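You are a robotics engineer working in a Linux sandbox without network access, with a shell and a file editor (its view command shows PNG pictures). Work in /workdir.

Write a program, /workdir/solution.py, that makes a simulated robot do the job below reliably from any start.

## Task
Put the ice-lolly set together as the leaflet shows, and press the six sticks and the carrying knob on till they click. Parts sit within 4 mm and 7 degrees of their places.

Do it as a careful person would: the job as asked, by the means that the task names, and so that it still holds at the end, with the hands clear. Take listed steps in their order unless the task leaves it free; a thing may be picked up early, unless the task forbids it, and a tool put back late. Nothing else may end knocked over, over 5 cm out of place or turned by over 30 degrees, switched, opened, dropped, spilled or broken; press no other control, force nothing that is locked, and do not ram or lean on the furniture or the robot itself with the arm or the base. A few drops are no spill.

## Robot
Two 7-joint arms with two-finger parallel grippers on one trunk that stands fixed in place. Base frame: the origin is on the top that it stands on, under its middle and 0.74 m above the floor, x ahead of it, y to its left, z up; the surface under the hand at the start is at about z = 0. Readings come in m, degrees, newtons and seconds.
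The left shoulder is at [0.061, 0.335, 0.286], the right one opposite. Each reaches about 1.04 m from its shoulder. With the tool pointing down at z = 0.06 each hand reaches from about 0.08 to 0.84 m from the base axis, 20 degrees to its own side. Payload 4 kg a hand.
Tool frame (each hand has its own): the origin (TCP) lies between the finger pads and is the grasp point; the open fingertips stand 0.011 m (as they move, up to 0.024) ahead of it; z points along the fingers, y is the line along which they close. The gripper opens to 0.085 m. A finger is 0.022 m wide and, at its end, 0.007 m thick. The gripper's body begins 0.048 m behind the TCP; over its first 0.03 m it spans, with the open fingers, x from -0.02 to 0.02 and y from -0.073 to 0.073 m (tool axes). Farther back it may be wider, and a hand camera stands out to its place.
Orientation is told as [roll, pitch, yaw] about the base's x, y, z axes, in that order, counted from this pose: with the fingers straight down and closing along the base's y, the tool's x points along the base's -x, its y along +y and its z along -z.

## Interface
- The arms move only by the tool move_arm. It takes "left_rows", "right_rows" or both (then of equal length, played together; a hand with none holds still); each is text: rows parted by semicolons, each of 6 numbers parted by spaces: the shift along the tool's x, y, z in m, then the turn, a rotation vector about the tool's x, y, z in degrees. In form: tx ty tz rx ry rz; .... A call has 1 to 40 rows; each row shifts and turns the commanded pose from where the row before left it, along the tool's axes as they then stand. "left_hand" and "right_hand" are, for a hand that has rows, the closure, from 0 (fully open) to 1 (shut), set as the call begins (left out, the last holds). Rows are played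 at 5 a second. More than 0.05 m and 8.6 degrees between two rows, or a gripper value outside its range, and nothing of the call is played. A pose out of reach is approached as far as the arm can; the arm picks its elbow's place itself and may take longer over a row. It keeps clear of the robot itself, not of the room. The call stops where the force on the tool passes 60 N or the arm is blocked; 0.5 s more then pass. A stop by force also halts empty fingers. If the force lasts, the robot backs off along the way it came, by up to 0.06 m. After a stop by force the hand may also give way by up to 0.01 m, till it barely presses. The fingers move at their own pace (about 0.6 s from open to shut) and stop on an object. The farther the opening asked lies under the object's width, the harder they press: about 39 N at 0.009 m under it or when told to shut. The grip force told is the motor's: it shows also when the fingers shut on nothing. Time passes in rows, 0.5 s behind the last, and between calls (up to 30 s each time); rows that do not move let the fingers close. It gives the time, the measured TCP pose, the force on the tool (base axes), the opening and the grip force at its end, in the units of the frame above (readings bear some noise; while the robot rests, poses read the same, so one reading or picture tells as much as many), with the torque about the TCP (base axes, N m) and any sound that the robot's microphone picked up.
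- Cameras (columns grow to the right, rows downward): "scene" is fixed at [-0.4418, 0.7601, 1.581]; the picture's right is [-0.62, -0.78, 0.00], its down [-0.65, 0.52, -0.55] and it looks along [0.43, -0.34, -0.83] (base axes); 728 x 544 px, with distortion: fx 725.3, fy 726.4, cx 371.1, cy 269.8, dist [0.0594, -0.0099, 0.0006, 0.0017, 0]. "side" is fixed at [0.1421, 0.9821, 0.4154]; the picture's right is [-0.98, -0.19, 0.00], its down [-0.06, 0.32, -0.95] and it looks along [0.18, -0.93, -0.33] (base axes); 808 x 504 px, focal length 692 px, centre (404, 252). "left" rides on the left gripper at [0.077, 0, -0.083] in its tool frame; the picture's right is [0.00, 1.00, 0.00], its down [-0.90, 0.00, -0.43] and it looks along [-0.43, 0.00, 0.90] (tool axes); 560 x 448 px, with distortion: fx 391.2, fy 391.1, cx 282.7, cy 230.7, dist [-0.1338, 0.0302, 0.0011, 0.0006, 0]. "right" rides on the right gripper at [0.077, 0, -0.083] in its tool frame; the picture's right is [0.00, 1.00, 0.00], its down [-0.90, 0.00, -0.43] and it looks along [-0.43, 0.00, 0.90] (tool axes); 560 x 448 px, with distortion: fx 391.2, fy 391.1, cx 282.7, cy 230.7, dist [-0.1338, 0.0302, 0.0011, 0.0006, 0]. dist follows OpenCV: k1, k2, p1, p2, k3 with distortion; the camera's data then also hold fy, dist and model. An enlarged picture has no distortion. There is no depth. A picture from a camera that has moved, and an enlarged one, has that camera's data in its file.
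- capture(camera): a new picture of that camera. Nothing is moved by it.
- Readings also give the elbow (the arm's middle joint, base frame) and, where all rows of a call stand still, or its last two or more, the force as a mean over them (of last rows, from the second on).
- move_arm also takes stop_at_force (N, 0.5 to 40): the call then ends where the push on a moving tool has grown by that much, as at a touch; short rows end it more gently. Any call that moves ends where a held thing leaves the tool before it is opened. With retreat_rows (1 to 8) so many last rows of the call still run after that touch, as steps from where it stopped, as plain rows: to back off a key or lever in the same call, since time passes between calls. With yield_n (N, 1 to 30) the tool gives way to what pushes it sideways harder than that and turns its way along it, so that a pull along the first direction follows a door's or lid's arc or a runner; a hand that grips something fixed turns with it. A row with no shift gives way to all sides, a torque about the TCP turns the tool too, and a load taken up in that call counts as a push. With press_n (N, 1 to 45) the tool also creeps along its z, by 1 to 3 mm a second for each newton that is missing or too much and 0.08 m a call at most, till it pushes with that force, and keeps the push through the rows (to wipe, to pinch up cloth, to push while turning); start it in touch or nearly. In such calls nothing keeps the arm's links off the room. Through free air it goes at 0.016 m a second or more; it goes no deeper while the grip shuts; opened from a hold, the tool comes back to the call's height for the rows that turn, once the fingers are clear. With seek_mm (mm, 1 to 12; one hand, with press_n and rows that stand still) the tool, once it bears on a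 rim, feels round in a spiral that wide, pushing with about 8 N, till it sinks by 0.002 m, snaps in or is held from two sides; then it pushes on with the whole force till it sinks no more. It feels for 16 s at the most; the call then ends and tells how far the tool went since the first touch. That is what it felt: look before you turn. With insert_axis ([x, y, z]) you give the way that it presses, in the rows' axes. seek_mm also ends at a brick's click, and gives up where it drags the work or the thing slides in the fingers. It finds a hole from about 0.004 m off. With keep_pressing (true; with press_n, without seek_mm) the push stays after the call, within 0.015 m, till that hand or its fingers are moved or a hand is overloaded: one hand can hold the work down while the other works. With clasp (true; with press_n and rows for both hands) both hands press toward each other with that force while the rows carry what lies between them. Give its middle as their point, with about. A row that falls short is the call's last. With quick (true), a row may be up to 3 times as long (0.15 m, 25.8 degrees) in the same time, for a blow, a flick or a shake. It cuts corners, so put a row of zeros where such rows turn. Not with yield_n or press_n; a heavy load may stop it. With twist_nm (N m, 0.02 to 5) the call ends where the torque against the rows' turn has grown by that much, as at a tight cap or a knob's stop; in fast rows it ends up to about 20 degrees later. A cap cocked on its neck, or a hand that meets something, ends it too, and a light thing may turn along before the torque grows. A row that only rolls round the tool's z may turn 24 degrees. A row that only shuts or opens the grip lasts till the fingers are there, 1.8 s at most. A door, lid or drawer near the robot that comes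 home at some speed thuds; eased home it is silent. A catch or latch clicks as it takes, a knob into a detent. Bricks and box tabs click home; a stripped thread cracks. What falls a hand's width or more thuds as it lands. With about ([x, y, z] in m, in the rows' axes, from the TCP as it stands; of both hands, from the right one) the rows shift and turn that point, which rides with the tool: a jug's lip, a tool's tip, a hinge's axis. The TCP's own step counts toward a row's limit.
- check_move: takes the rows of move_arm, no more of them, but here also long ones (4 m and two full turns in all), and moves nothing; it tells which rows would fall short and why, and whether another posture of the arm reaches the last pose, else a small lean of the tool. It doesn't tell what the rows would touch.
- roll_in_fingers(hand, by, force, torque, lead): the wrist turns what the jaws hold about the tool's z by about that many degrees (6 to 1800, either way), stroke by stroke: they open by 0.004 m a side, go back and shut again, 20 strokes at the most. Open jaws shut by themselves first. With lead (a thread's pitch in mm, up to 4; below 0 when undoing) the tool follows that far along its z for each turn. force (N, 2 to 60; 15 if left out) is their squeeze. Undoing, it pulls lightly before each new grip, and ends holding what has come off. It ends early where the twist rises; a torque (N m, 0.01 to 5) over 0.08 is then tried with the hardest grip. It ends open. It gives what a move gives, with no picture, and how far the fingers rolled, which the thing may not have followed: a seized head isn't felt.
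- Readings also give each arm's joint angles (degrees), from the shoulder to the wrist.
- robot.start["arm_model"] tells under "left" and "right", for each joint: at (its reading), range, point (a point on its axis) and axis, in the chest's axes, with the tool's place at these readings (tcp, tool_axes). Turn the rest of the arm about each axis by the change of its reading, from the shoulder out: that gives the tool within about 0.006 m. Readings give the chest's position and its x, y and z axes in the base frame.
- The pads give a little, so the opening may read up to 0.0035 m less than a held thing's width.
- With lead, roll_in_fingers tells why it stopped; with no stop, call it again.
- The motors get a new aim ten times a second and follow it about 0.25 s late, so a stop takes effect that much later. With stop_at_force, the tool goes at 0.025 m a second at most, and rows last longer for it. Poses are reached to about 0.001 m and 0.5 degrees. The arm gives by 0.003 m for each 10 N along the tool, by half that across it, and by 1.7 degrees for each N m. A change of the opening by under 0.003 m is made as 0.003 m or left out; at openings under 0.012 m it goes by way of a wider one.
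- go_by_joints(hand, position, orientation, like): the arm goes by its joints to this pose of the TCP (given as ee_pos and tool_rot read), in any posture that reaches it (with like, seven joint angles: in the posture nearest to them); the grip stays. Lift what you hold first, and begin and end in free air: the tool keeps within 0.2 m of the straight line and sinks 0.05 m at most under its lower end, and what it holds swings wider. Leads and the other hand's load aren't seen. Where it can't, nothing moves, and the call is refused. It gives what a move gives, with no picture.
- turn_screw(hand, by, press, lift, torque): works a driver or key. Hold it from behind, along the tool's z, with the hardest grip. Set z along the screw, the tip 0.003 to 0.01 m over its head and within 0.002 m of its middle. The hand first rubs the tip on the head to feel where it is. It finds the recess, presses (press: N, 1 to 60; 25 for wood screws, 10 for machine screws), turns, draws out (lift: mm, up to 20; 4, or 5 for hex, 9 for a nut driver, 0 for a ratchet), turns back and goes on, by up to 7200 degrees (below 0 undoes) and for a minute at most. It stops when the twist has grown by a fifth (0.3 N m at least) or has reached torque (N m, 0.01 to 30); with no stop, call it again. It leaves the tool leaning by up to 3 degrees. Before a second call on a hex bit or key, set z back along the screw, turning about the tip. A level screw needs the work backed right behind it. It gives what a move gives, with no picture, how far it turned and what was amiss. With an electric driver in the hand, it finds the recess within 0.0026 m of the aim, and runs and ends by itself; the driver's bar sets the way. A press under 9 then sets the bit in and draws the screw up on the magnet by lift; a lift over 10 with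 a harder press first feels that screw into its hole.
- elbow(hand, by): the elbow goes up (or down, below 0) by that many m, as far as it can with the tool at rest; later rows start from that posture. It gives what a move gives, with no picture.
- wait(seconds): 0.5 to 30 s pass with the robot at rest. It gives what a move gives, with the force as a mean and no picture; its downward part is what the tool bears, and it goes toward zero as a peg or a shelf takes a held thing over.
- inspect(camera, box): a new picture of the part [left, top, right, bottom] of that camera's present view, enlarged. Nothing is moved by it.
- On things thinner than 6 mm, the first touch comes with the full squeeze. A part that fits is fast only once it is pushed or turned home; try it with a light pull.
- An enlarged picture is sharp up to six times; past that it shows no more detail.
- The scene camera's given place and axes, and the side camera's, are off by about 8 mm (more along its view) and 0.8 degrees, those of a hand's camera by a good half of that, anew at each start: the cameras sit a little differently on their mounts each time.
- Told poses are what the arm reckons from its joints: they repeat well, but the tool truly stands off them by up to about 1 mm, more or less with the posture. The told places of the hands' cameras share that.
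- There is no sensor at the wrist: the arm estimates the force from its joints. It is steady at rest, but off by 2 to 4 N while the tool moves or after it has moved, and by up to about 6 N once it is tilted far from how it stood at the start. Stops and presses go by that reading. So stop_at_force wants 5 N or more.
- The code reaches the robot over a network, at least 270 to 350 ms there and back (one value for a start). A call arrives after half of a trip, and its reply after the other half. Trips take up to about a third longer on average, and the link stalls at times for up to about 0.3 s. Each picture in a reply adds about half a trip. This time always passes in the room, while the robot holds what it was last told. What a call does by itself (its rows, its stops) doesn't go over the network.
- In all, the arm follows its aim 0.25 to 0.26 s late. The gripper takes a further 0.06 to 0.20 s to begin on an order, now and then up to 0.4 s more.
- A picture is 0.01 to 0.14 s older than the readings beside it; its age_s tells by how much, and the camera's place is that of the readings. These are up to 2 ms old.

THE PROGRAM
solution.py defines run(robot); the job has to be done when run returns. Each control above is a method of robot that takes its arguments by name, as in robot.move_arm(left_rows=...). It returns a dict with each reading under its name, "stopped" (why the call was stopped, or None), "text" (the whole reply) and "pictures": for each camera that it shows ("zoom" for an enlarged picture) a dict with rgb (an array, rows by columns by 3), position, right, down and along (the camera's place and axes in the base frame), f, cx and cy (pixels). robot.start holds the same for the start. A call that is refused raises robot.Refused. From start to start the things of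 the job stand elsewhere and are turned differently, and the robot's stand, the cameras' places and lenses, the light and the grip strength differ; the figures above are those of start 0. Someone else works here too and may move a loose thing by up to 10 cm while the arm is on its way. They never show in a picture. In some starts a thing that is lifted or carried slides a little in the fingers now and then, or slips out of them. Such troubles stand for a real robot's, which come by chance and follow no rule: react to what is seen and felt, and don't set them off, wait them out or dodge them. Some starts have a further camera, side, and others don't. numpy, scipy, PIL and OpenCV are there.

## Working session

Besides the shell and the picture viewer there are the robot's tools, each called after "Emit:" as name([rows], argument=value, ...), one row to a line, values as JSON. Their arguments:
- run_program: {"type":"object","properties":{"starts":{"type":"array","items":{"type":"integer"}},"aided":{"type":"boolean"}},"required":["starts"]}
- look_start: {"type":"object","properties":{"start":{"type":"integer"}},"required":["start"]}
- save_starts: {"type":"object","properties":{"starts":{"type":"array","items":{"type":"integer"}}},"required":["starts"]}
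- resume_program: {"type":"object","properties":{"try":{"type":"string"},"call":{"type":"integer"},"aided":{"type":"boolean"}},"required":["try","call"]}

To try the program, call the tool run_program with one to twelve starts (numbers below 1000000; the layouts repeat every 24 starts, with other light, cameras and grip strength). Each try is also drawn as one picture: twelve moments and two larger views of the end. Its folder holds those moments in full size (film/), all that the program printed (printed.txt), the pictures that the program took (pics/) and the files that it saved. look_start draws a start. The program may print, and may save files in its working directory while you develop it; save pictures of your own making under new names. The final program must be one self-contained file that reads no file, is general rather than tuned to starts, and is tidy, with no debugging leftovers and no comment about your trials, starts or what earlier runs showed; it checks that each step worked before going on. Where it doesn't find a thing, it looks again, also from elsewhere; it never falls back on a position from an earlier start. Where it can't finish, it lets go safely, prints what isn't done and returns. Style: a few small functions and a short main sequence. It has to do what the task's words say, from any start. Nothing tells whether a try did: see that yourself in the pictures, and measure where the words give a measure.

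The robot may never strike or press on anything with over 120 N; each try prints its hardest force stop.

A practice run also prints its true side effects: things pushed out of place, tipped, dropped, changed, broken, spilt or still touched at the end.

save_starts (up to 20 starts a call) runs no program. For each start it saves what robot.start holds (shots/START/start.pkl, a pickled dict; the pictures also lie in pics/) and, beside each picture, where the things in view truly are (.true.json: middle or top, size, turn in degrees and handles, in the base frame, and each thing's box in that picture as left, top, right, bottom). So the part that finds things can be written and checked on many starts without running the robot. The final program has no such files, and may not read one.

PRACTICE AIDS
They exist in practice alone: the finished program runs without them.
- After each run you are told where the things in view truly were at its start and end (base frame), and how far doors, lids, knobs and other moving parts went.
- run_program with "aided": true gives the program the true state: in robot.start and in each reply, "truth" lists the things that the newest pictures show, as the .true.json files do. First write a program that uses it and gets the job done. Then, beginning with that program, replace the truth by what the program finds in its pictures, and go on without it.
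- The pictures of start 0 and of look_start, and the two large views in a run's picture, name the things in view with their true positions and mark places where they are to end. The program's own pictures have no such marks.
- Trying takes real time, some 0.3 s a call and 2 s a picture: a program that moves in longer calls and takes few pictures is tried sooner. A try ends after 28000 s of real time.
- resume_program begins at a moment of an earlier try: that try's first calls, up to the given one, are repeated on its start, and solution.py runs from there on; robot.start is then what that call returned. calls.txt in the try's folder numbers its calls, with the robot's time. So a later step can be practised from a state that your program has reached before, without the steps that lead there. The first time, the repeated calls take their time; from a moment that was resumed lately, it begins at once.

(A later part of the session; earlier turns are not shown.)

View /workdir/v/a.png

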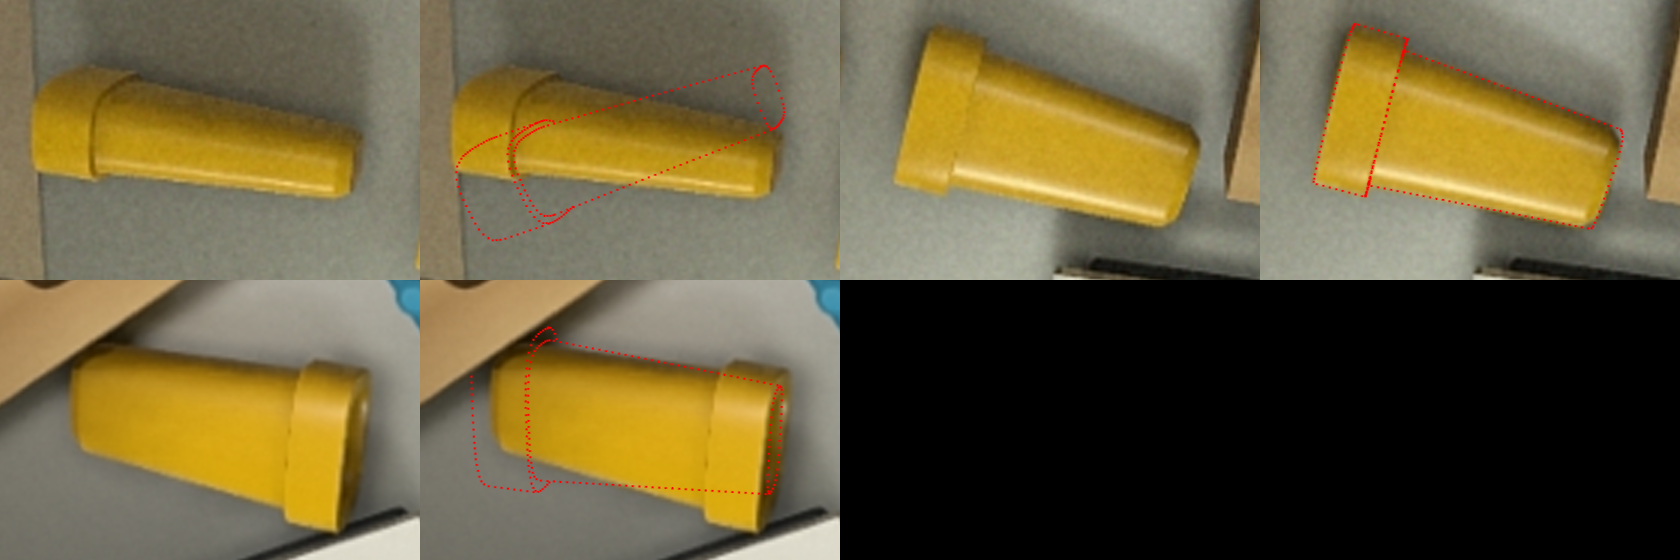

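```bash
cd /workdir; wc -l src/*; cat src/a_geometry.py src/b_kinds.py
```

```text
  181 src/a_geometry.py
   72 src/b_kinds.py
  294 src/b_vision.py
  200 src/c_arm.py
  140 src/d_cell.py
  392 src/e_job.py
 1279 total
"""Put the ice-lolly set together: rack on the stand, six moulds, six sticks, carrying knob.

Lengths are in mm and angles in degrees; a pose is a 4 x 4 matrix. Things are found by fitting
their outlines to the hand cameras' pictures. A part that lies on its side is picked up with one
hand and passed to the other, which can then set it in upright.
"""
from copy import copy
from functools import lru_cache
from itertools import product

import cv2
import numpy as np
from numpy.linalg import inv, norm
from scipy.spatial import ConvexHull
from scipy.spatial.transform import Rotation


class Setback(Exception):
    """A step did not work out; it may be tried again after a fresh look."""


class BadHold(Setback):
    """The part in the hand has to be put down and taken anew."""


# ---------------------------------------------------------------- poses and shapes

def frame(x=0, y=0, z=0, roll=0, pitch=0, yaw=0):
    pose = np.eye(4)
    pose[:3, :3] = Rotation.from_euler('xyz', [roll, pitch, yaw], degrees=True).as_matrix()
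    pose[:3, 3] = x, y, z
    return pose


def motion(step):
    """The pose for a shift and a rotation vector."""
    pose = frame(*step[:3])
    pose[:3, :3] = Rotation.from_rotvec(step[3:], degrees=True).as_matrix()
    return pose


def step_between(start, end):
    """The shift and the rotation vector from one pose to another, in the axes of the first."""
    change = inv(start) @ end
    return np.r_[change[:3, 3], Rotation.from_matrix(change[:3, :3]).as_rotvec(degrees=True)]


def apply(pose, points):
    return np.asarray(points) @ pose[:3, :3].T + pose[:3, 3]


def apply_each(poses, points):
    return points @ poses[:, :3, :3].transpose(0, 2, 1) + poses[:, None, :3, 3]


def unit(vectors):
    return vectors / (norm(vectors, axis=-1, keepdims=True) + 1e-12)


def oval(a, b, z, at=(0, 0), power=3.5, count=24):
    angles = np.arange(count) * 2 * np.pi / count
    cos, sin = np.cos(angles), np.sin(angles)
    scale = (abs(cos) ** power + abs(sin) ** power) ** (-1 / power)
    return np.c_[at[0] + a * cos * scale, at[1] + b * sin * scale, np.full(count, z)]


def circle(radius, z, at=(0, 0), count=20):
    return oval(radius, radius, z, at, 2, count)


def loft(rings, solid=True):
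    """Edges (two ends, two face normals) and convex pieces of the skin over a row of rings."""
    rings = np.array(rings, float)
    ahead = np.roll(rings, -1, 1)
    faces = unit(np.cross(ahead[1:] - rings[:-1], rings[1:] - ahead[:-1]))
    axis = unit(np.cross(rings[0], ahead[0]).sum(0))
    lid = np.broadcast_to(axis, rings[:1].shape)
    skin = np.concatenate([-lid, faces, lid])
    around = np.stack([rings, ahead, skin[:-1], skin[1:]], 2)
    along = np.stack([rings[:-1], rings[1:], faces, np.roll(faces, 1, 1)], 2)
    pieces = [rings[i:i + 2].reshape(-1, 3) for i in range(len(rings) - 1)
              if solid and (rings[i + 1] - rings[i]).mean(0) @ axis > 0.1]
    return np.concatenate([around, along]).reshape(-1, 4, 3), pieces


def box(xs, ys, zs):
    (x0, x1), (y0, y1) = sorted(xs), sorted(ys)
    return loft([[(x0, y0, z), (x1, y0, z), (x1, y1, z), (x0, y1, z)] for z in sorted(zs)])


def prism(outline, half, pose=np.eye(4)):
    """A plate of half that thickness along y, with an anticlockwise outline in x and z."""
    return loft([apply(pose, [(x, y, z) for x, z in outline]) for y in (half, -half)])


def hole(ring):
    """The rim of an opening in a level face."""
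    edges = loft([ring - [0, 0, 1], ring], solid=False)[0][len(ring):2 * len(ring)]
    edges[:, 2] *= -1
    return edges, []


class Shape:
    """Points along a body's edges, and the convex pieces that fill it."""

    def __init__(self, parts, spacing=2.0):
        edges = np.concatenate([edges for edges, _ in parts])
        counts = np.maximum(1, np.round(norm(edges[:, 1] - edges[:, 0], axis=1) / spacing)).astype(int)
        share = np.concatenate([(np.arange(count) + 0.5) / count for count in counts])[:, None]
        start, end, self.face, self.other_face = np.repeat(edges, counts, 0).transpose(1, 0, 2)
        self.points, self.tangents = start + share * (end - start), unit(end - start)
        self.sharp = (self.face * self.other_face).sum(1) < 0.85
        self.pieces = [piece for _, pieces in parts for piece in pieces]
        hulls = [np.unique(ConvexHull(piece).equations.round(4), axis=0) for piece in self.pieces]
        self.planes = np.concatenate(hulls)
        self.first_planes = np.cumsum([0] + [len(hull) for hull in hulls[:-1]])
        corners = np.concatenate(self.pieces)
        self.centre = (corners.min(0) + corners.max(0)) / 2
        self.radius = norm(corners - self.centre, axis=1).max()
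        self.probes = self.points[np.unique((self.points / 4).round(), axis=0, return_index=True)[1]]

    def distance(self, points):
        heights = points @ self.planes[:, :3].T + self.planes[:, 3]
        return np.maximum.reduceat(heights, self.first_planes, 1).min(1)

    def hides(self, points, eye, margin):
        """Which lines of sight run through the shape, grown by the margin."""
        depth = margin - points @ self.planes[:, :3].T - self.planes[:, 3]
        slope = (eye - points) @ self.planes[:, :3].T + 1e-9
        enter = np.maximum.reduceat(np.where(slope < 0, depth / slope, 0), self.first_planes, 1)
        leave = np.minimum.reduceat(np.where(slope > 0, depth / slope, 1), self.first_planes, 1)
        return (np.maximum(enter, 0) < np.minimum(leave, 1)).any(1)

    def outline(self, eye, most=400):
        """Indices of the edge points that show from there."""
        sight = eye - self.points
        front, other_front = (sight * self.face).sum(1) > 0, (sight * self.other_face).sum(1) > 0
        index = np.flatnonzero((front != other_front) | (front & self.sharp))
        index = index[::1 + len(index) // most]
        return index[~self.hides(self.points[index], eye, -0.15)]

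    @lru_cache(None)
    def sketch(self, *sight):
        """Indices of 64 of the edge points that show from that direction."""
        index = self.outline(self.centre + 400 * unit(np.array(sight)), 120)
        return index[np.linspace(0, len(index) - 1, 64).astype(int)]


class Body:
    """A shape at a pose; the things of the job also have a kind."""

    def __init__(self, shape, pose=np.eye(4), kind=None):
        self.shape, self.pose, self.kind = shape, pose, kind

    @property
    def centre(self):
        return apply(self.pose, self.shape.centre)

    def at(self, pose):
        return Body(self.shape, pose, self.kind)

    def distance(self, points):
        return self.shape.distance(apply(inv(self.pose), points))

    def gap(self, other):
        return min(a.distance(apply(b.pose, b.shape.probes)).min() for a, b in ((self, other), (other, self)))


def lowest(bodies):
    return min(apply(body.pose, body.shape.probes)[:, 2].min() for body in bodies)


def clearance(bodies, obstacles, enough):
    """The least gap between two groups of bodies, but no more than enough."""
    for body, obstacle in product(bodies, obstacles):
        small, large = sorted((body, obstacle), key=lambda each: each.shape.radius)
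        if large.distance(small.centre[None])[0] - small.shape.radius < enough:
            enough = min(enough, body.gap(obstacle))
    return enough


# ---------------------------------------------------------------- the things of the job

class Kind:
    """A sort of thing: its shape and colour, the poses in which it rests, and a height on its axis that shows."""

    def __init__(self, name, colour, parts, mark, rests=(np.eye(4),), turns=(0, 180)):
        self.name, self.colour, self.mark, self.rests, self.turns = name, colour, (0, 0, mark), rests, turns
        self.shape = Shape(parts)
        self.large = self.shape.radius > 100


def stand_parts():
    parts = [box((-120, 120), (-65, 65), (0, 5))]
    for side in (1, -1):
        parts += [box((-120, 120), (side * 61.5, side * 64.5), (5, 13.5)),
                  box((side * 102, side * 114), (-29, 29), (5, 84))]
    return parts + [loft([circle(r, z, peg, 12) for r, z in ((4, 84), (4, 96), (2.7, 98))]) for peg in PEGS]


def rack_parts():
    return ([box((-120, 120), (-62, 62), (0, 6)),
             loft([circle(r, z) for r, z in ((10, 6), (10, 26), (5, 26), (5, 37.3), (4.1, 38))])]
            + [hole(oval(21.9, 12.35, 6, slot)) for slot in SLOTS]
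            + [hole(oval(4.63, 4.63, 6, peg, 20, 8)) for peg in PEGS])


def mould_parts():
    rings = (16.2, 8.4, 0), (20.8, 11.8, 70), (24.5, 13.45, 70), (24.5, 13.45, 86)
    return [loft([oval(*ring) for ring in rings]), hole(oval(19.15, 10.5, 86))]


def stick_parts(half_handle):
    rings = (15.25, 7.7, -5), (16.9, 8.5, -3), (16.9, 8.5, 0), (24.25, 13.25, 0), (24.25, 13.25, 3.8)
    handle = half_handle + [(-x, z) for x, z in half_handle[-2::-1]]
    return [loft([oval(*ring) for ring in rings]), box((-4.5, 4.5), (-1.2, 1.2), (-54, -5)), prism(handle, 4.7)]


def knob_parts():
    return [loft([circle(r, z) for r, z in ((8.9, 0), (8.9, 14), (6.4, 45.8), (14, 45.8), (14, 57.7), (9.1, 62))])]


def leaflet_parts():
    edges, pieces = prism([(0, 0), (192, 0), (152, 265)], 210)
    return [(edges[(edges[:, 2:, 0] < -0.5).any(1)], pieces)]


def block_parts(height):
    holes = [hole(oval(20, 11, height, at)) for at in product((-75, 0, 75), (-31, 31))]
    return [box((-112, 112), (-58, 58), (0, height))] + holes


PEGS = list(product((-108, 108), (-18, 18)))
SLOTS = list(product((0, -66, 66), (-40, 40)))
GREEN_HANDLE = [(8, 3.8), (8.6, 16.3), (15.4, 27.4), (7, 23.9), (7.75, 36.2), (3, 30.8), (0, 40.5)]
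WHITE_HANDLE = [(7.85, 3.8), (8.9, 15.7), (12.9, 26.1), (9.4, 35.2), (0, 39)]
MOULD_RESTS = frame(z=4), frame(y=43, z=8.4, roll=86), frame(x=-43, z=16, pitch=83)
STICK_RESTS = frame(z=62), frame(z=13, roll=102), frame(z=13, roll=78)
KNOB_RESTS = frame(z=30), frame(), frame(y=31, z=9, roll=84)

STAND = Kind('stand', 'blue', stand_parts(), 5)
LEAFLET = Kind('leaflet', 'white', leaflet_parts(), 5, turns=(-20, 20))
MOULD_BLOCK = Kind('mould block', 'wood', block_parts(36), 36)
STICK_BLOCK = Kind('stick block', 'wood', block_parts(62) + [box((-97, -53), (-115, -58), (0, 30))], 62, turns=(0, 360))
RACK = Kind('rack', 'white', rack_parts(), 6, (frame(z=18), frame()))
YELLOW_MOULD = Kind('yellow mould', 'yellow', mould_parts(), 43, MOULD_RESTS)
PINK_MOULD = Kind('pink mould', 'pink', mould_parts(), 43, MOULD_RESTS)
GREEN_STICK = Kind('green stick', 'green', stick_parts(GREEN_HANDLE), 4, STICK_RESTS)
WHITE_STICK = Kind('white stick', 'white', stick_parts(WHITE_HANDLE), 4, STICK_RESTS)
KNOB = Kind('knob', 'blue', knob_parts(), 31, KNOB_RESTS, (0, 1))
STICKS = GREEN_STICK, WHITE_STICK
```

```bash
cd /workdir; cat src/b_vision.py
```

```text
# ---------------------------------------------------------------- seeing

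# hue from, hue to, saturation from, saturation to, brightness from
COLOURS = {'blue': (175, 225, 0.25, 1, 0.1), 'green': (85, 165, 0.25, 1, 0.1), 'pink': (315, 368, 0.25, 1, 0.1),
           'yellow': (35, 62, 0.5, 1, 0.1), 'wood': (20, 40, 0.25, 0.85, 0.1), 'white': (0, 360, 0, 0.2, 0.25)}
BEARINGS = 12
LIKELY = 0.25  # the least support for a thing to count as seen
TABLE = (40, 720), (-560, 680)
# How far a fit may stray from its guess: three shifts and three turns.
LEVEL = np.array([30, 30, 0.01, 0.01, 0.01, 10])
RESTING = np.array([10, 10, 3, 3, 3, 10])
ASSEMBLY_SLACK = np.array([3, 3, 0.3, 0.01, 0.01, 2])
IN_HAND = np.array([4, 1, 4, 1.5, 5, 2.5])
CLOSE_UP = np.array([4, 4, 1.5, 2, 2, 6])
OFFERED = np.array([3, 3, 3, 1.5, 1.5, 1.5])
IN_SLOT = np.array([0.7, 0.7, 0.2, 0.2, 0.2, 1.5])
CAMERA_SLACK = np.array([6, 6, 8, 1, 1, 1])


def grown(image, radius):
    return cv2.dilate(image, cv2.getStructuringElement(cv2.MORPH_ELLIPSE, (2 * radius + 1, 2 * radius + 1)))


def colour_bits(rgb):
    """For each pixel, one bit for each colour that is found close by."""
    greys = rgb[(rgb.min(2) > 0.7 * rgb.max(2)) & (abs(rgb.max(2) - 0.55) < 0.35)]
    cast = np.median(greys, 0) if len(greys) > 2000 else np.ones(3, np.float32)
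    hue, saturation, value = cv2.split(cv2.cvtColor(rgb * (cast.mean() / cast), cv2.COLOR_RGB2HSV))
    masks = [((hue - low) % 360 <= high - low) & (saturation >= pale) & (saturation <= full) & (value > dark)
             for low, high, pale, full, dark in COLOURS.values()]
    return sum(grown(mask.astype(np.uint8), 3) << bit for bit, mask in enumerate(masks))


def edge_field(image):
    """For each pixel, the strength of the edge there and the cosine and sine of twice its bearing, in hundredths."""
    right, down = (cv2.Sobel(image, cv2.CV_32F, *order, scale=1 / 8) for order in ((1, 0), (0, 1)))
    xx, xy, yy = (cv2.GaussianBlur((a * b).sum(2), (0, 0), 1) for a, b in ((right, right), (right, down), (down, down)))
    energy = xx + yy + 1e-9
    field = np.dstack([np.clip((np.sqrt(energy) - 0.003) / 0.008, 0, 1), (xx - yy) / energy, 2 * xy / energy])
    return np.round(100 * field).astype(np.int8)


def edge_trust(field, bearing):
    """How surely (0 to 1) there is an edge whose normal has that bearing, in radians."""
    strength, cos, sin = np.moveaxis(field, -1, 0) * np.float32(0.01)
    return strength * np.clip(cos * np.float32(np.cos(2 * bearing)) + sin * np.float32(np.sin(2 * bearing)), 0, 1) ** 2


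class View:
    """A picture of a hand camera, with what is needed to lay shapes over it."""

    def __init__(self, picture, arm):
        self.arm, self.picture = arm, picture
        self.told = frame(*np.array(picture['position']) * 1000)
        self.told[:3, :3] = Rotation.from_matrix(np.c_[picture['right'], picture['down'], picture['along']]).as_matrix()
        self.size = np.array(picture['rgb'].shape[1::-1])
        image = cv2.GaussianBlur(np.sqrt(picture['rgb'].astype(np.float32) / 255), (0, 0), 0.8)
        self.image, self.colours, self.edges = (image * 65000).astype(np.uint16), colour_bits(image ** 2), edge_field(image)
        self.blockers = arm.bodies()[:1] + arm.cell.partner(arm).bodies()

    @property
    def pose(self):
        return self.told @ self.arm.camera_error

    @property
    def eye(self):
        return self.pose[:3, 3]

    def project(self, points):
        seen, lens = apply(inv(self.pose), points), self.picture
        x, y = (seen[..., i] / np.maximum(seen[..., 2], 1) for i in (0, 1))
        k1, k2, p1, p2 = lens['dist'][:4]
        square = np.minimum(x * x + y * y, 1.5)
        scale = 1 + k1 * square + k2 * square ** 2
        column = lens['f'] * (x * scale + 2 * p1 * x * y + p2 * (square + 2 * x * x)) + lens['cx']
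        row = lens['fy'] * (y * scale + 2 * p2 * x * y + p1 * (square + 2 * y * y)) + lens['cy']
        return np.stack([column, row], -1) - 0.5

    def shows(self, points, others):
        """Which points lie in the picture with nothing in front of them."""
        pixels = self.project(points)
        shown = ((pixels > 4) & (pixels < self.size - 5)).all(1)
        sight = unit(points - self.eye)
        for body in self.blockers + others:
            towards = body.centre - self.eye
            near = np.flatnonzero(shown & (norm(np.cross(sight, towards), axis=1) < body.shape.radius + 2))
            if len(near):
                local = inv(body.pose)
                shown[near] = ~body.shape.hides(apply(local, points[near]), apply(local, self.eye), 1.2)
        return shown

    def covers(self, body):
        """Whether any of the body can be in the picture."""
        x, y, z = apply(inv(self.pose), body.centre)
        return max(abs(x) - 0.82 * z, abs(y) - 0.66 * z) < 1.3 * body.shape.radius

    def sample(self, image, pixels):
        whole = np.minimum(np.maximum((pixels + 0.5).astype(np.int32), 0), self.size - 1)
        return image[whole[..., 1], whole[..., 0]]

    def coloured(self, kind):
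        return self.colours >> list(COLOURS).index(kind.colour) & 1

    def unhidden(self):
        """The pixels that the fingers leave free, without the picture's border."""
        mask = np.pad(np.ones(self.size[::-1] - 2, np.uint8), 1)
        fingers = self.blockers[0]
        for piece in fingers.shape.pieces:
            cv2.fillConvexPoly(mask, cv2.convexHull(self.project(apply(fingers.pose, piece)).astype(np.int32)), 0)
        return cv2.erode(mask, np.ones((7, 7)))

    @lru_cache(8)
    def response(self, kind):
        """At half size and by bearing, the edges next to the kind's colour, spread so that a rough guess meets them
        (64 stands for none, 0 for out of sight); and at full size, where the kind might be at all."""
        free, radius = self.unhidden(), 4 if kind.large else 2
        edges = self.edges * (self.coloured(kind) & free).astype(np.int8)[..., None]
        layers = np.array([cv2.blur(grown(edge_trust(edges, bearing), radius), (2 * radius + 1,) * 2)[::2, ::2]
                           for bearing in np.arange(BEARINGS) * np.pi / BEARINGS])
        layers -= 0.5 * layers.mean(0)
        busy = np.array([cv2.blur(layer, (21, 21)) for layer in layers.clip(0)])
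        both_ways = np.minimum(busy, np.roll(busy, BEARINGS // 2, 0)).max(0) > 0.025
        likely = grown(self.coloured(kind), 6) if kind.large and kind is not RACK else both_ways.repeat(2, 0).repeat(2, 1)
        return (64.5 + 100 * layers).astype(np.uint8) * free[::2, ::2], likely > 0

    def bearings(self, points, tangents):
        along = self.project(points + tangents) - self.project(points)
        return np.arctan2(along[..., 0], -along[..., 1])

    def votes(self, kind, poses, shifts):
        """For each level shift of each pose: the response summed along the outline, and the number of points."""
        sights = unit(apply_each(inv(poses), self.eye[None])[:, 0] - kind.shape.centre)
        index = np.array([kind.shape.sketch(*sight) for sight in np.round(7 * sights).tolist()])
        points = apply_each(poses, kind.shape.points[index])
        tangents = apply_each(poses, kind.shape.points[index] + kind.shape.tangents[index]) - points
        layer = np.round(self.bearings(points, tangents) * BEARINGS / np.pi).astype(np.int32) % BEARINGS
        base, *moved = (self.project(points + step) / 2 for step in np.eye(3, k=-1))
        layers = self.response(kind)[0]
        column, row = (np.clip(np.c_[np.ones(len(shifts)), shifts].astype(np.float32) @ np.float32(
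            [base[..., i] + 0.5, *((each - base)[..., i] for each in moved)]).reshape(3, -1), 0, layers.shape[2 - i] - 1)
            .astype(np.int32) for i in (0, 1))
        values = layers.take((layer.ravel() * layers.shape[1] + row) * layers.shape[2] + column).reshape(-1, *index.shape)
        count = np.count_nonzero(values, 2)
        return (values.sum(2, dtype=np.int32) - 64 * count) / 100, count

    def outline(self, body):
        index = body.shape.outline(apply(inv(body.pose), self.eye))
        return apply(body.pose, body.shape.points[index]), body.shape.tangents[index] @ body.pose[:3, :3].T

    def match(self, body, others, reach):
        """For each edge point that shows: the way across the edge, the distance to the picture's edge, a weight."""
        points, tangents = self.outline(body) if self.covers(body) else np.zeros((2, 0, 3))
        shown = self.shows(points, others) if len(points) else []
        if sum(shown) < 5:
            return np.zeros((0, 3)), np.zeros((0, 3)), *np.zeros((3, 0))
        points, across = points[shown], unit(np.cross(points - self.eye, tangents))[shown]
        pixels = self.project(points)
        along = unit(self.project(points + tangents[shown]) - pixels)
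        normal = along[:, ::-1] * [1, -1]
        scale = ((self.project(points + across) - pixels) * normal).sum(1)
        radius = max(2, round(reach * np.median(abs(scale))))
        offsets = np.arange(-radius - 1, radius + 1.1, 0.5)
        lines = (pixels[:, None] + offsets[:, None] * normal[:, None]).astype(np.float32)
        profile = sum(cv2.remap(self.image, lines + np.float32(shift * along[:, None]), None, cv2.INTER_LINEAR)
                      .astype(np.float32) for shift in (-1.5, 0, 1.5))
        slope = norm(profile[:, 2:] - profile[:, :-2], axis=2)
        before, here, after = slope[:, :-2], slope[:, 1:-1], slope[:, 2:]
        merit = np.sqrt(here) * ((here > before) & (here >= after)) * np.exp(-(offsets[2:-2] / radius) ** 2)
        trust = edge_trust(self.sample(self.edges, lines[:, 2:-2]), np.arctan2(normal[:, 1:], normal[:, :1]))
        trust *= self.sample(self.coloured(body.kind), lines[:, 2:-2])
        merit *= trust
        best = np.arange(len(points)), merit.argmax(1)
        shift = 0.25 * (before - after)[best] / np.minimum((before - 2 * here + after)[best], -1e-9)
        weight = trust[best] * (merit[best] > 0)
        return points, across, (offsets[2:-2][best[1]] + np.clip(shift, -0.5, 0.5)) / scale, abs(scale), weight


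def fit(body, views, others, slack, reaches, pivot=None, calibrate=False):
    """The body moved so that its edges lie on those of the pictures; may also mend the camera's place."""
    pivot = frame(*body.centre) if pivot is None else pivot
    guess, state = inv(pivot) @ body.pose, np.zeros(12)
    stiffness = np.r_[slack, CAMERA_SLACK if calibrate else np.full(6, 1e-6)] ** -2.0
    for reach in reaches:
        equations = []
        for view in views:
            points, across, misfit, scale, weight = view.match(body, others, reach)
            rows = [np.c_[across @ at[:3, :3], np.radians(np.cross(points - at[:3, 3], across) @ at[:3, :3])]
                    for at in (pivot @ frame(*state[:3]), view.pose)]
            equations.append(np.c_[np.c_[rows[0], -rows[1], misfit] * scale[:, None], weight,
                                   np.maximum(0.5, reach * scale / 4)])
        equations = np.concatenate(equations)
        rows, (misfit, weight, spread) = equations[:, :12], equations[:, 12:].T
        step = np.zeros(12)
        for _ in range(4):
            trusted = rows.T * weight / (1 + ((misfit - rows @ step) / spread) ** 2) / (4 * spread) ** 2
            step = np.linalg.solve(trusted @ rows + np.diag(stiffness), trusted @ misfit - stiffness * state)
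        state += step
        body = body.at(pivot @ motion(state[:6]) @ guess)
        if calibrate:
            views[0].arm.camera_error = views[0].arm.camera_error @ motion(step[6:])
    return body


def support(body, views, others):
    """The share of the body's edges that the pictures bear out, for the direction that fares worst."""
    found, shown = np.zeros(3), np.zeros(3)
    for view in views:
        points, across, misfit, scale, weight = view.match(body, others, 2.5)
        shares = (across @ body.pose[:3, :3]) ** 2
        found += np.sqrt(weight) / (1 + (misfit / np.maximum(0.7, 1.1 / scale)) ** 4) @ shares
        shown += shares.sum(0)
    return (found / (shown + 15))[np.argsort(shown)[1:]].min()


def plausible(body, others):
    """Whether the body could be there: not inside another thing, and not afloat."""
    upright = body.pose[2, 2] > 0.9
    rivals = [other for other in others if other.kind and not (upright and other.kind in (MOULD_BLOCK, STICK_BLOCK))]
    if any(other.distance(body.centre[None])[0] < 0 for other in rivals) or clearance([body], rivals, 0) < -4:
        return False
    return body.kind.large or lowest([body]) < 6 or clearance([body], others, 5) < 5


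def guesses(kind, rest, views, others, region, most):
    """Rough poses at which the kind, resting like that, has its outline on edges of its colour."""
    stride = 8 if kind.large else 4
    spots = np.stack(np.meshgrid(*(np.arange(*limits, stride) for limits in region), [0.0]), -1).reshape(-1, 3)
    marks = spots + apply(rest, kind.mark)
    shown = np.array([view.shows(marks, others) for view in views])
    likely = shown & [view.sample(view.response(kind)[1], view.project(marks)) for view in views]
    keep = likely.any(0) & (2 * likely.sum(0) >= shown.sum(0))
    spots, shown = spots[keep], shown[:, keep]
    tiles = np.unique(spots[:, :2] // (12 * stride), axis=0, return_inverse=True)[1].ravel()
    turns = kind.turns if rest[2, 2] > 0.99 else (0, 360)
    width = norm(apply(rest, kind.shape.points)[:, :2], axis=1).max()
    poses = np.array([frame(yaw=yaw) @ rest for yaw in np.arange(*turns, 100 * stride / width)])
    results = []
    for tile in np.unique(tiles):
        group = spots[tiles == tile]
        middle, tally = group.mean(0), np.zeros((2, len(group), len(poses)))
        for view, sees in zip(views, shown[:, tiles == tile]):
            if sees.any():
                tally[:, sees] += view.votes(kind, frame(*middle) @ poses, (group - middle)[sees, :2])
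        scores = tally[0] / (tally[1] + 30)
        results += [(scores[:, i].max(), frame(*group[scores[:, i].argmax()]) @ poses[i]) for i in np.argsort(-scores.max(0))[:8]]
    chosen = []
    for _, pose in sorted(results, key=lambda result: -result[0]):
        if len(chosen) < most and not any(alike(pose, other.pose, 3 * stride, 12) for other in chosen):
            chosen.append(Body(kind.shape, pose, kind))
    return chosen


def alike(pose, other, shift, turn):
    step = step_between(pose, other)
    return norm(step[:3]) < shift and norm(step[3:]) < turn


def find(kind, views, others, most, rests, region=TABLE):
    """Up to so many things of the kind, among other things that are known."""
    slack, reaches = (LEVEL, (10, 7, 4, 2, 1.5)) if kind.large else (RESTING, (5, 4, 3, 2, 1.5))
    fitted = [fit(guess, views, others, slack, reaches)
              for rest in rests for guess in guesses(kind, rest, views, others, region, 4 + 4 * most)]
    found = []
    for body in sorted(fitted, key=lambda body: -support(body, views, others)):
        if len(found) < most and plausible(body, others + found) and support(body, views, others + found) > LIKELY:
            found.append(body)
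    return found


def refit(body, views, others, slack, pivot=None):
    """The best of several fits from around the body's last known pose, or None if it is not seen there."""
    pivot = frame(*body.centre) if pivot is None else pivot
    nudges = [np.zeros(6)] + [sign * np.eye(6)[i] * min(1.5 * slack[i], 5 if i < 3 else 9)
                              for i in np.flatnonzero(slack >= 3) for sign in (1, -1)]
    fits = [fit(body.at(pivot @ motion(nudge) @ inv(pivot) @ body.pose), views, others, slack,
                (4, 3, 2, 1.2, 0.8), pivot) for nudge in nudges]
    scores = [support(each, views, others) - 0.02 * nudge.any() for each, nudge in zip(fits, nudges)]
    best = fits[np.argmax(scores)]
    if body.kind is KNOB:  # it is round, so a turn about its axis means nothing
        best = best.at(best.pose @ frame(yaw=-step_between(body.pose, best.pose)[5]))
    return best if max(scores) > LIKELY else None


def table_edge(views, others, axis, places, span):
    """Where along the axis the table ends: at the longest straight edge across it."""
    scores = np.zeros(len(places))
    for (i, place), view in product(enumerate(places), views):
        points = np.zeros((60, 3))
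        points[:, axis], points[:, 1 - axis] = place, np.linspace(*span, 60)
        strength = edge_trust(view.sample(view.edges, view.project(points)), view.bearings(points, np.eye(3)[1 - axis]))
        scores[i] += strength[view.shows(points, others)].sum()
    return places[np.argmax(scores)]
```

```bash
cd /workdir; cat src/c_arm.py src/d_cell.py
```

```text
# ---------------------------------------------------------------- arms

UPPER_ARM, FOREARM, WRIST = 420.8, 314.4, 309.5
FULL_OPENING = 85.3
TOOL_DOWN = np.diag([-1.0, 1, -1, 1])
CAMERA_IN_TOOL = frame(77, 0, -83, pitch=-25.5) @ frame(yaw=90)
JOINT_SIGNS = {'left': [-1, 1, 1, 1, 1, 1, 1], 'right': [1, 1, -1, 1, -1, 1, -1]}
JOINT_LOW, JOINT_HIGH = [-100, -60, -1, 15, -95, 18, -160], [100, 110, 1, 141, 95, 112, 160]
LIMBS = [Shape([loft([circle(50, z, count=8) for z in (-45, length + 45)])], 25) for length in (UPPER_ARM, FOREARM)]
WRIST_SHAPE = Shape([loft([circle(r, z, count=8) for r, z in ((49, -355), (49, -200), (40, -140), (40, -95))]),
                     box((30, 84), (-42, 42), (-170, -140)), box((-56, -30), (-24, 24), (-119, -80)),
                     prism([(38, -126), (74, -115), (100, -102), (90, -80), (62, -94), (38, -114)], 14)], 8)


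def fingertip(opening):
    """How far the fingertips stand ahead of the TCP."""
    return np.sqrt(57.5 ** 2 - (opening / 2 - 5.5) ** 2) - 33


@lru_cache(None)
def finger_shape(opening):
    tip, half = fingertip(opening), opening / 2
    link = [(8, -92), (62 + half / 4, -92), (66 + half / 4, -75), (half + 33, tip - 42), (half + 15, tip - 34),
            (half, tip - 37), (8, -48)]
    parts = [box((-15, 15), (-9, 9), (-92, -48))]
    for side in (1, -1):
        parts += [box((-11, 11), (side * half, side * (half + 7)), (tip - 38, tip)),
                  box((-9, 9), (side * (half + 7), side * (half + 14)), (tip - 37, tip - 6)),
                  prism(link, 19, frame(yaw=90 * side))]
    return Shape(parts, 4)


def pointing(start, end):
    """A pose at start whose z axis runs to end."""
    x, y, z = end - start
    return frame(*start, pitch=np.degrees(np.arctan2(np.hypot(x, y), z)), yaw=np.degrees(np.arctan2(y, x)))


def straight(start, end, stride=48, turn=8.3):
    """Poses along a straight line, near enough to each other to be rows."""
    step = step_between(start, end)
    count = int(max(norm(step[:3]) / stride, norm(step[3:]) / turn)) + 1
    return [start @ motion(step * (i + 1) / count) for i in range(count)]


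class Arm:
    """One arm with its gripper and camera. All its moves keep the elbow up and the wrist bent."""

    def __init__(self, cell, side):
        self.cell, self.side = cell, side
        self.outward = 1 if side == 'left' else -1
        self.shoulder = np.array([60, 330 * self.outward, 285.7])
        self.home = frame(330, 410 * self.outward, 270, yaw=180) @ TOOL_DOWN
        self.camera_error = np.eye(4)
        self.held = None  # the part in the fingers, with its pose in the tool's frame

    def read(self, name):
        return np.array(self.cell.reply[f'{self.side}_{name}'], float)

    @property
    def pose(self):
        return frame(*self.read('ee_pos') * 1000, *self.read('tool_rot')) @ TOOL_DOWN

    @property
    def opening(self):
        return float(self.read('width')) * 1000

    def joints_for(self, pose):
        """The joint angles that put the tool there, whether or not they are in range."""
        x, y, z = apply(pose, (0, 0, -WRIST)) - self.shoulder
        span = np.clip(norm([x, y, z]), UPPER_ARM - FOREARM + 1, UPPER_ARM + FOREARM - 1)
        bend = np.arccos((span ** 2 - UPPER_ARM ** 2 - FOREARM ** 2) / (2 * UPPER_ARM * FOREARM))
        lean = np.arctan2(np.hypot(x, y), z) - np.arcsin(FOREARM * np.sin(bend) / span)
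        swing, lean, bend = np.degrees([np.arctan2(y, x), lean, bend])
        wrist = inv(frame(pitch=lean + bend, yaw=swing)) @ pose @ frame(yaw=180)
        return np.r_[swing, lean, 0, bend, Rotation.from_matrix(wrist[:3, :3]).as_euler('ZYZ', degrees=True)]

    def links_at(self, joints):
        """The poses of the upper arm, the forearm and the tool."""
        upper = frame(*self.shoulder, pitch=joints[1], yaw=joints[0])
        fore = upper @ frame(z=UPPER_ARM, pitch=joints[3])
        hand = fore @ frame(z=FOREARM, pitch=joints[5], yaw=joints[4])
        return upper, fore, hand @ frame(z=WRIST, yaw=joints[6] + 180)

    def reaches(self, *poses):
        return all(np.all((JOINT_LOW < joints) & (joints < JOINT_HIGH)) for joints in map(self.joints_for, poses))

    def bodies(self, pose=None, opening=None):
        """The arm's bodies as they stand, or as they would with the tool at that pose."""
        if pose is None:
            pose, elbow = self.pose, self.read('elbow') * 1000
        else:
            elbow = self.links_at(self.joints_for(pose))[1][:3, 3]
        return [Body(finger_shape(round(min(FULL_OPENING, opening or self.opening))), pose),
                Body(WRIST_SHAPE, pose), Body(LIMBS[0], pointing(self.shoulder, elbow)),
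                Body(LIMBS[1], pointing(elbow, apply(pose, (0, 0, -WRIST))))]

    def load(self, pose=None):
        """The held part, if any, where it is with the tool at that pose."""
        return [self.held.at((self.pose if pose is None else pose) @ self.held.pose)] if self.held else []

    def play(self, poses, opening=None, **options):
        """Take the tool through these poses; gives the reason if it was stopped."""
        rows = [step_between(a, b) / [1000, 1000, 1000, 1, 1, 1] for a, b in zip([self.pose] + poses, poses)]
        if opening is not None:
            options[f'{self.side}_hand'] = float(np.clip((FULL_OPENING - opening) / 86, 0, 1))
        for first in range(0, len(rows), 40):
            options[f'{self.side}_rows'] = ';'.join(' '.join(f'{value:.5f}' for value in row)
                                                    for row in rows[first:first + 40])
            if stopped := self.cell.call('move_arm', **options)['stopped']:
                return stopped

    def follow(self, poses, opening=None):
        """A move through free air."""
        if stopped := self.play(poses, opening):
            raise Setback(f'the {self.side} arm was stopped: {stopped}')

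    def slide(self, goal, opening=None, stride=30):
        self.follow(straight(self.pose, goal, stride), opening)

    def feel(self, goal):
        """Go slowly towards the pose; tells whether a touch ended the move."""
        return self.play(straight(self.pose, goal), stop_at_force=9)

    def press(self, force):
        """Push straight down with that force."""
        self.play([self.pose] * 12, press_n=force, insert_axis=(-self.pose[2, :3]).tolist())

    def sweep(self, stops):
        """Poses through the stops, with the joints turning evenly between them."""
        path = []
        for start, end in zip(stops, stops[1:]):
            first, last = self.joints_for(start), self.joints_for(end)
            for count in range(len(straight(start, end)), 200):
                leg = [self.links_at(joints)[2] for joints in np.linspace(first, last, count + 1)]
                if all(len(straight(a, b)) == 1 for a, b in zip(leg, leg[1:])):
                    break
            path += leg[1:] if norm(last - first) > 0.01 else []
        return path

    def travel(self, goal, opening=None):
        """Go to a pose by the lowest way that keeps clear of everything."""
        start, obstacles = self.pose, self.cell.obstacles(self)
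        wide = max(self.opening, opening or 0)

        def room(pose):
            return clearance(self.bodies(pose, wide) + self.load(pose), obstacles, 25)

        def raised(pose, floor):
            return frame(z=max(0, floor - lowest(self.bodies(pose, wide)[:2] + self.load(pose)))) @ pose

        ends, best = (room(start), room(goal)), (-np.inf, None)
        floors = [0] * int(norm(step_between(start, goal)) < 50) + [115, 150, 185, 220]
        for via, floor in product(([], [self.home]), floors):
            stops = [start, raised(start, floor), *via, raised(goal, floor), goal]
            if not self.reaches(*(stop for stop in stops[1:-1] if not np.allclose(stop, start))):
                continue
            path = self.sweep(stops)
            spare = min([room(pose) - min(22, *(end - 2 + norm(pose[:3, 3] - at[:3, 3]) / 8
                                                for end, at in zip(ends, (start, goal))))
                         for pose in path] + [0])
            best = max(best, (spare, path), key=lambda option: option[0])
            if spare == 0:
                break
        if best[0] < -15:
            raise Setback(f'the {self.side} arm has no clear way')
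        self.follow(best[1] + [goal], opening)
        if self.bodies(self.pose)[3].pose[2, 3] - self.read('elbow')[2] * 1000 > 12:
            self.cell.call('elbow', hand=self.side, by=0.1)

    def open_to(self, opening):
        self.play([self.pose], opening)

    def let_go(self, gap):
        self.held = None
        self.open_to(self.opening + gap)

    def grip(self, body, width):
        """Shut the fingers on a part of that width."""
        self.open_to(0)
        if not -5 < self.opening - width < 3:
            self.open_to(width + 8)
            raise Setback(f'the {self.side} hand missed the {body.kind.name}')
        self.held = body.at(inv(self.pose) @ body.pose)

    def go_home(self):
        if not alike(self.pose, self.home, 5, 5):
            self.travel(self.home)

    def reset_posture(self):
        """Go home by the joints, which undoes any twist that the arm has taken on."""
        rotation = Rotation.from_matrix((self.home @ TOOL_DOWN)[:3, :3])
        self.cell.call('go_by_joints', hand=self.side, position=(self.home[:3, 3] / 1000).tolist(),
                       orientation=rotation.as_euler('xyz', degrees=True).tolist(),
                       like=(self.joints_for(self.home) * JOINT_SIGNS[self.side]).tolist())

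    def capture(self):
        return View(self.cell.robot.capture(camera=self.side)['pictures'][self.side], self)


# ---------------------------------------------------------------- the table and what is on it

PART_COUNTS = {RACK: 1, YELLOW_MOULD: 3, PINK_MOULD: 3, KNOB: 1, GREEN_STICK: 3, WHITE_STICK: 3}
# Places on the table to look at, with the hand's yaw and outward tilt.
SURVEY = {'left': [((480, 420), 180, 20), ((240, 450), 190, 0), ((200, 190), 150, 0), ((480, 170), 170, 20)],
          'right': [((480, -330), 180, 20), ((230, -350), 180, 0), ((200, -90), 210, 0), ((480, -80), 190, 20)]}


def viewpoint(point, distance, yaw, tilt):
    """The tool pose from which the camera has the point in the middle of its picture."""
    pose = frame(yaw=yaw) @ TOOL_DOWN @ frame(pitch=tilt)
    return frame(*(point - apply(pose @ CAMERA_IN_TOOL, (0, 0, distance)))) @ pose


def room(front, right):
    """The walls, the cabinet on the front wall and the robot's mast."""
    return [Body(Shape([box(*limits)], 60)) for limits in (
        ((front, front + 99), (-700, 800), (0, 999)), ((-200, 800), (right - 99, right), (0, 999)),
        ((front - 230, front), (-700, 800), (680, 999)), ((-150, 75), (-60, 60), (0, 300)),
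        ((-200, 40), (-60, 60), (300, 999)), ((15, 105), (285, 375), (0, 180)), ((15, 105), (-375, -285), (0, 180)))]


class Cell:
    """The robot and what it knows of its table."""

    def __init__(self, robot):
        self.robot, self.reply = robot, robot.start
        self.arms = [Arm(self, 'right'), Arm(self, 'left')]
        self.room = room(640, -500)
        self.stand = None
        self.fixtures = []  # the leaflet, the blocks, the board under the rack
        self.loose = []     # parts that wait on the table
        self.built = []     # parts in their places, with their poses in the stand's frame
        self.tried = []     # poses of the tool at which taking the present part was tried
        self.surveys = self.clicks = 0

    def call(self, name, **arguments):
        try:
            self.reply = getattr(self.robot, name)(**arguments)
        except self.robot.Refused as refusal:
            raise Setback(f'{name} was refused: {refusal}') from refusal
        self.clicks += any(sound in self.reply['text'] for sound in ('snap', 'click'))
        return self.reply

    def partner(self, arm):
        return self.arms[arm is self.arms[0]]

    def assembly(self):
        return [self.stand] + [part.at(self.stand.pose @ part.pose) for part in self.built] if self.stand else []

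    def things(self, without=None):
        return [body for body in self.assembly() + self.fixtures + self.loose if body is not without]

    def obstacles(self, arm):
        other = self.partner(arm)
        return self.room + self.things() + other.bodies() + ([] if arm.held else other.load())

    def look(self, arm, point, distance, yaw, tilt):
        arm.travel(viewpoint(np.array(point), distance, yaw, tilt), None if arm.held else FULL_OPENING)
        return arm.capture()

    def survey_with(self, arm):
        """Pictures of the arm's half of the table, each time from somewhat other places."""
        shift, turn, steeper = [((0, 0), 0, 0), ((-20, 45), 20, 8), ((10, -45), -20, 4)][self.surveys % 3]
        return [self.look(arm, (*np.add(point, shift), 0), 385, yaw + turn, min(22, tilt + steeper))
                for point, yaw, tilt in SURVEY[arm.side]]

    def calibrate(self, arm, views):
        """Find the stand, and from pictures all round it the true place of the arm's camera."""
        rough = [fit(guess, [view], [], LEVEL, (10, 6, 4)) for view in views[2:]
                 for guess in guesses(STAND, np.eye(4), [view], [], TABLE, 1)]
        if not rough:
            raise Setback('the stand is not in sight')
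        centre = max(rough, key=lambda body: max(support(body, [view], []) for view in views)).pose[:3, 3]
        close = [self.look(arm, centre + (0, 0, 40), 310, 180 + turn * arm.outward, tilt)
                 for turn, tilt in ((0, 18), (55, 5), (-45, -5), (-100, 10))]
        starts = guesses(STAND, np.eye(4), close[:1], [], TABLE, 1)
        for guess in starts:
            self.stand = fit(guess, views + close, [], LEVEL, (14, 14, 10, 10, 7, 5, 3, 2, 1.5, 1.5, 1), calibrate=True)
        if not starts or min(support(self.stand, [view], []) for view in close) < LIKELY:
            arm.camera_error = np.eye(4)
            raise Setback(f'the {arm.side} camera could not be calibrated')
        if self.stand.pose[0, 1] < 0:
            self.stand = self.stand.at(self.stand.pose @ frame(yaw=180))

    def explore(self):
        """Calibrate both cameras, then find the room, the fixtures and the parts."""
        views = []
        for arm in self.arms:
            views += self.survey_with(arm)
            self.calibrate(arm, views[-4:])
            arm.go_home()
        x, y = self.stand.pose[:2, 3]
        self.fixtures = []
        for kind, region in ((LEAFLET, ((x + 90, x + 240), (y - 120, y + 120))), (STICK_BLOCK, TABLE), (MOULD_BLOCK, TABLE)):
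            found = find(kind, views, self.things(), 1, kind.rests, region)
            if not found:
                raise Setback(f'the {kind.name} was not found')
            self.fixtures += found
        self.room = room(table_edge(views, self.things(), 0, np.arange(600, 780), (-450, 600)) + 2,
                         table_edge(views, self.things(), 1, np.arange(-660, -480), (100, 620)) - 5)
        self.take_stock(views)
        self.fixtures += [Body(Shape([box((-120, 120), (-62, 62), (-rack.pose[2, 3], -2))], 4), rack.pose)
                          for rack in self.loose if rack.kind is RACK and rack.pose[2, 3] > 5]

    def survey(self):
        """Look over the whole table again."""
        self.surveys += 1
        views = []
        for arm in self.arms:
            self.partner(arm).go_home()
            views += self.survey_with(arm)
        self.locate_assembly(views, search=True)
        self.take_stock(views)

    def take_stock(self, views):
        """Keep the loose parts that are still there, and search for the others."""
        self.loose = [found for part in self.loose if (found := refit(part, views, self.things(part), RESTING))]
        for kind in filter(self.missing, PART_COUNTS):
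            self.loose += find(kind, views, self.things(), self.missing(kind), kind.rests)

    def missing(self, kind):
        known = self.loose + self.built + [arm.held for arm in self.arms if arm.held]
        return PART_COUNTS[kind] - sum(part.kind is kind for part in known)

    def locate_assembly(self, views, search=False):
        """Bring the assembly's pose up to date, by the rack once that is on and else by the stand."""
        bodies = self.assembly()
        anchor = bodies[min(1, len(self.built))]
        others = [body for body in bodies if body is not anchor] + self.fixtures + self.loose
        others += [body for arm in self.arms for body in arm.load()]
        found = refit(anchor, views, others, ASSEMBLY_SLACK)
        if not found and search:
            found = next(iter(find(anchor.kind, views, self.fixtures, 1, [frame(z=anchor.pose[2, 3])])), None)
        if not found:
            raise Setback(f'the {anchor.kind.name} is not where it was')
        turn = 180 if found.pose[:3, 0] @ anchor.pose[:3, 0] < 0 else 0
        self.stand = self.stand.at(found.pose @ frame(yaw=turn) @ inv(anchor.pose) @ self.stand.pose)
```

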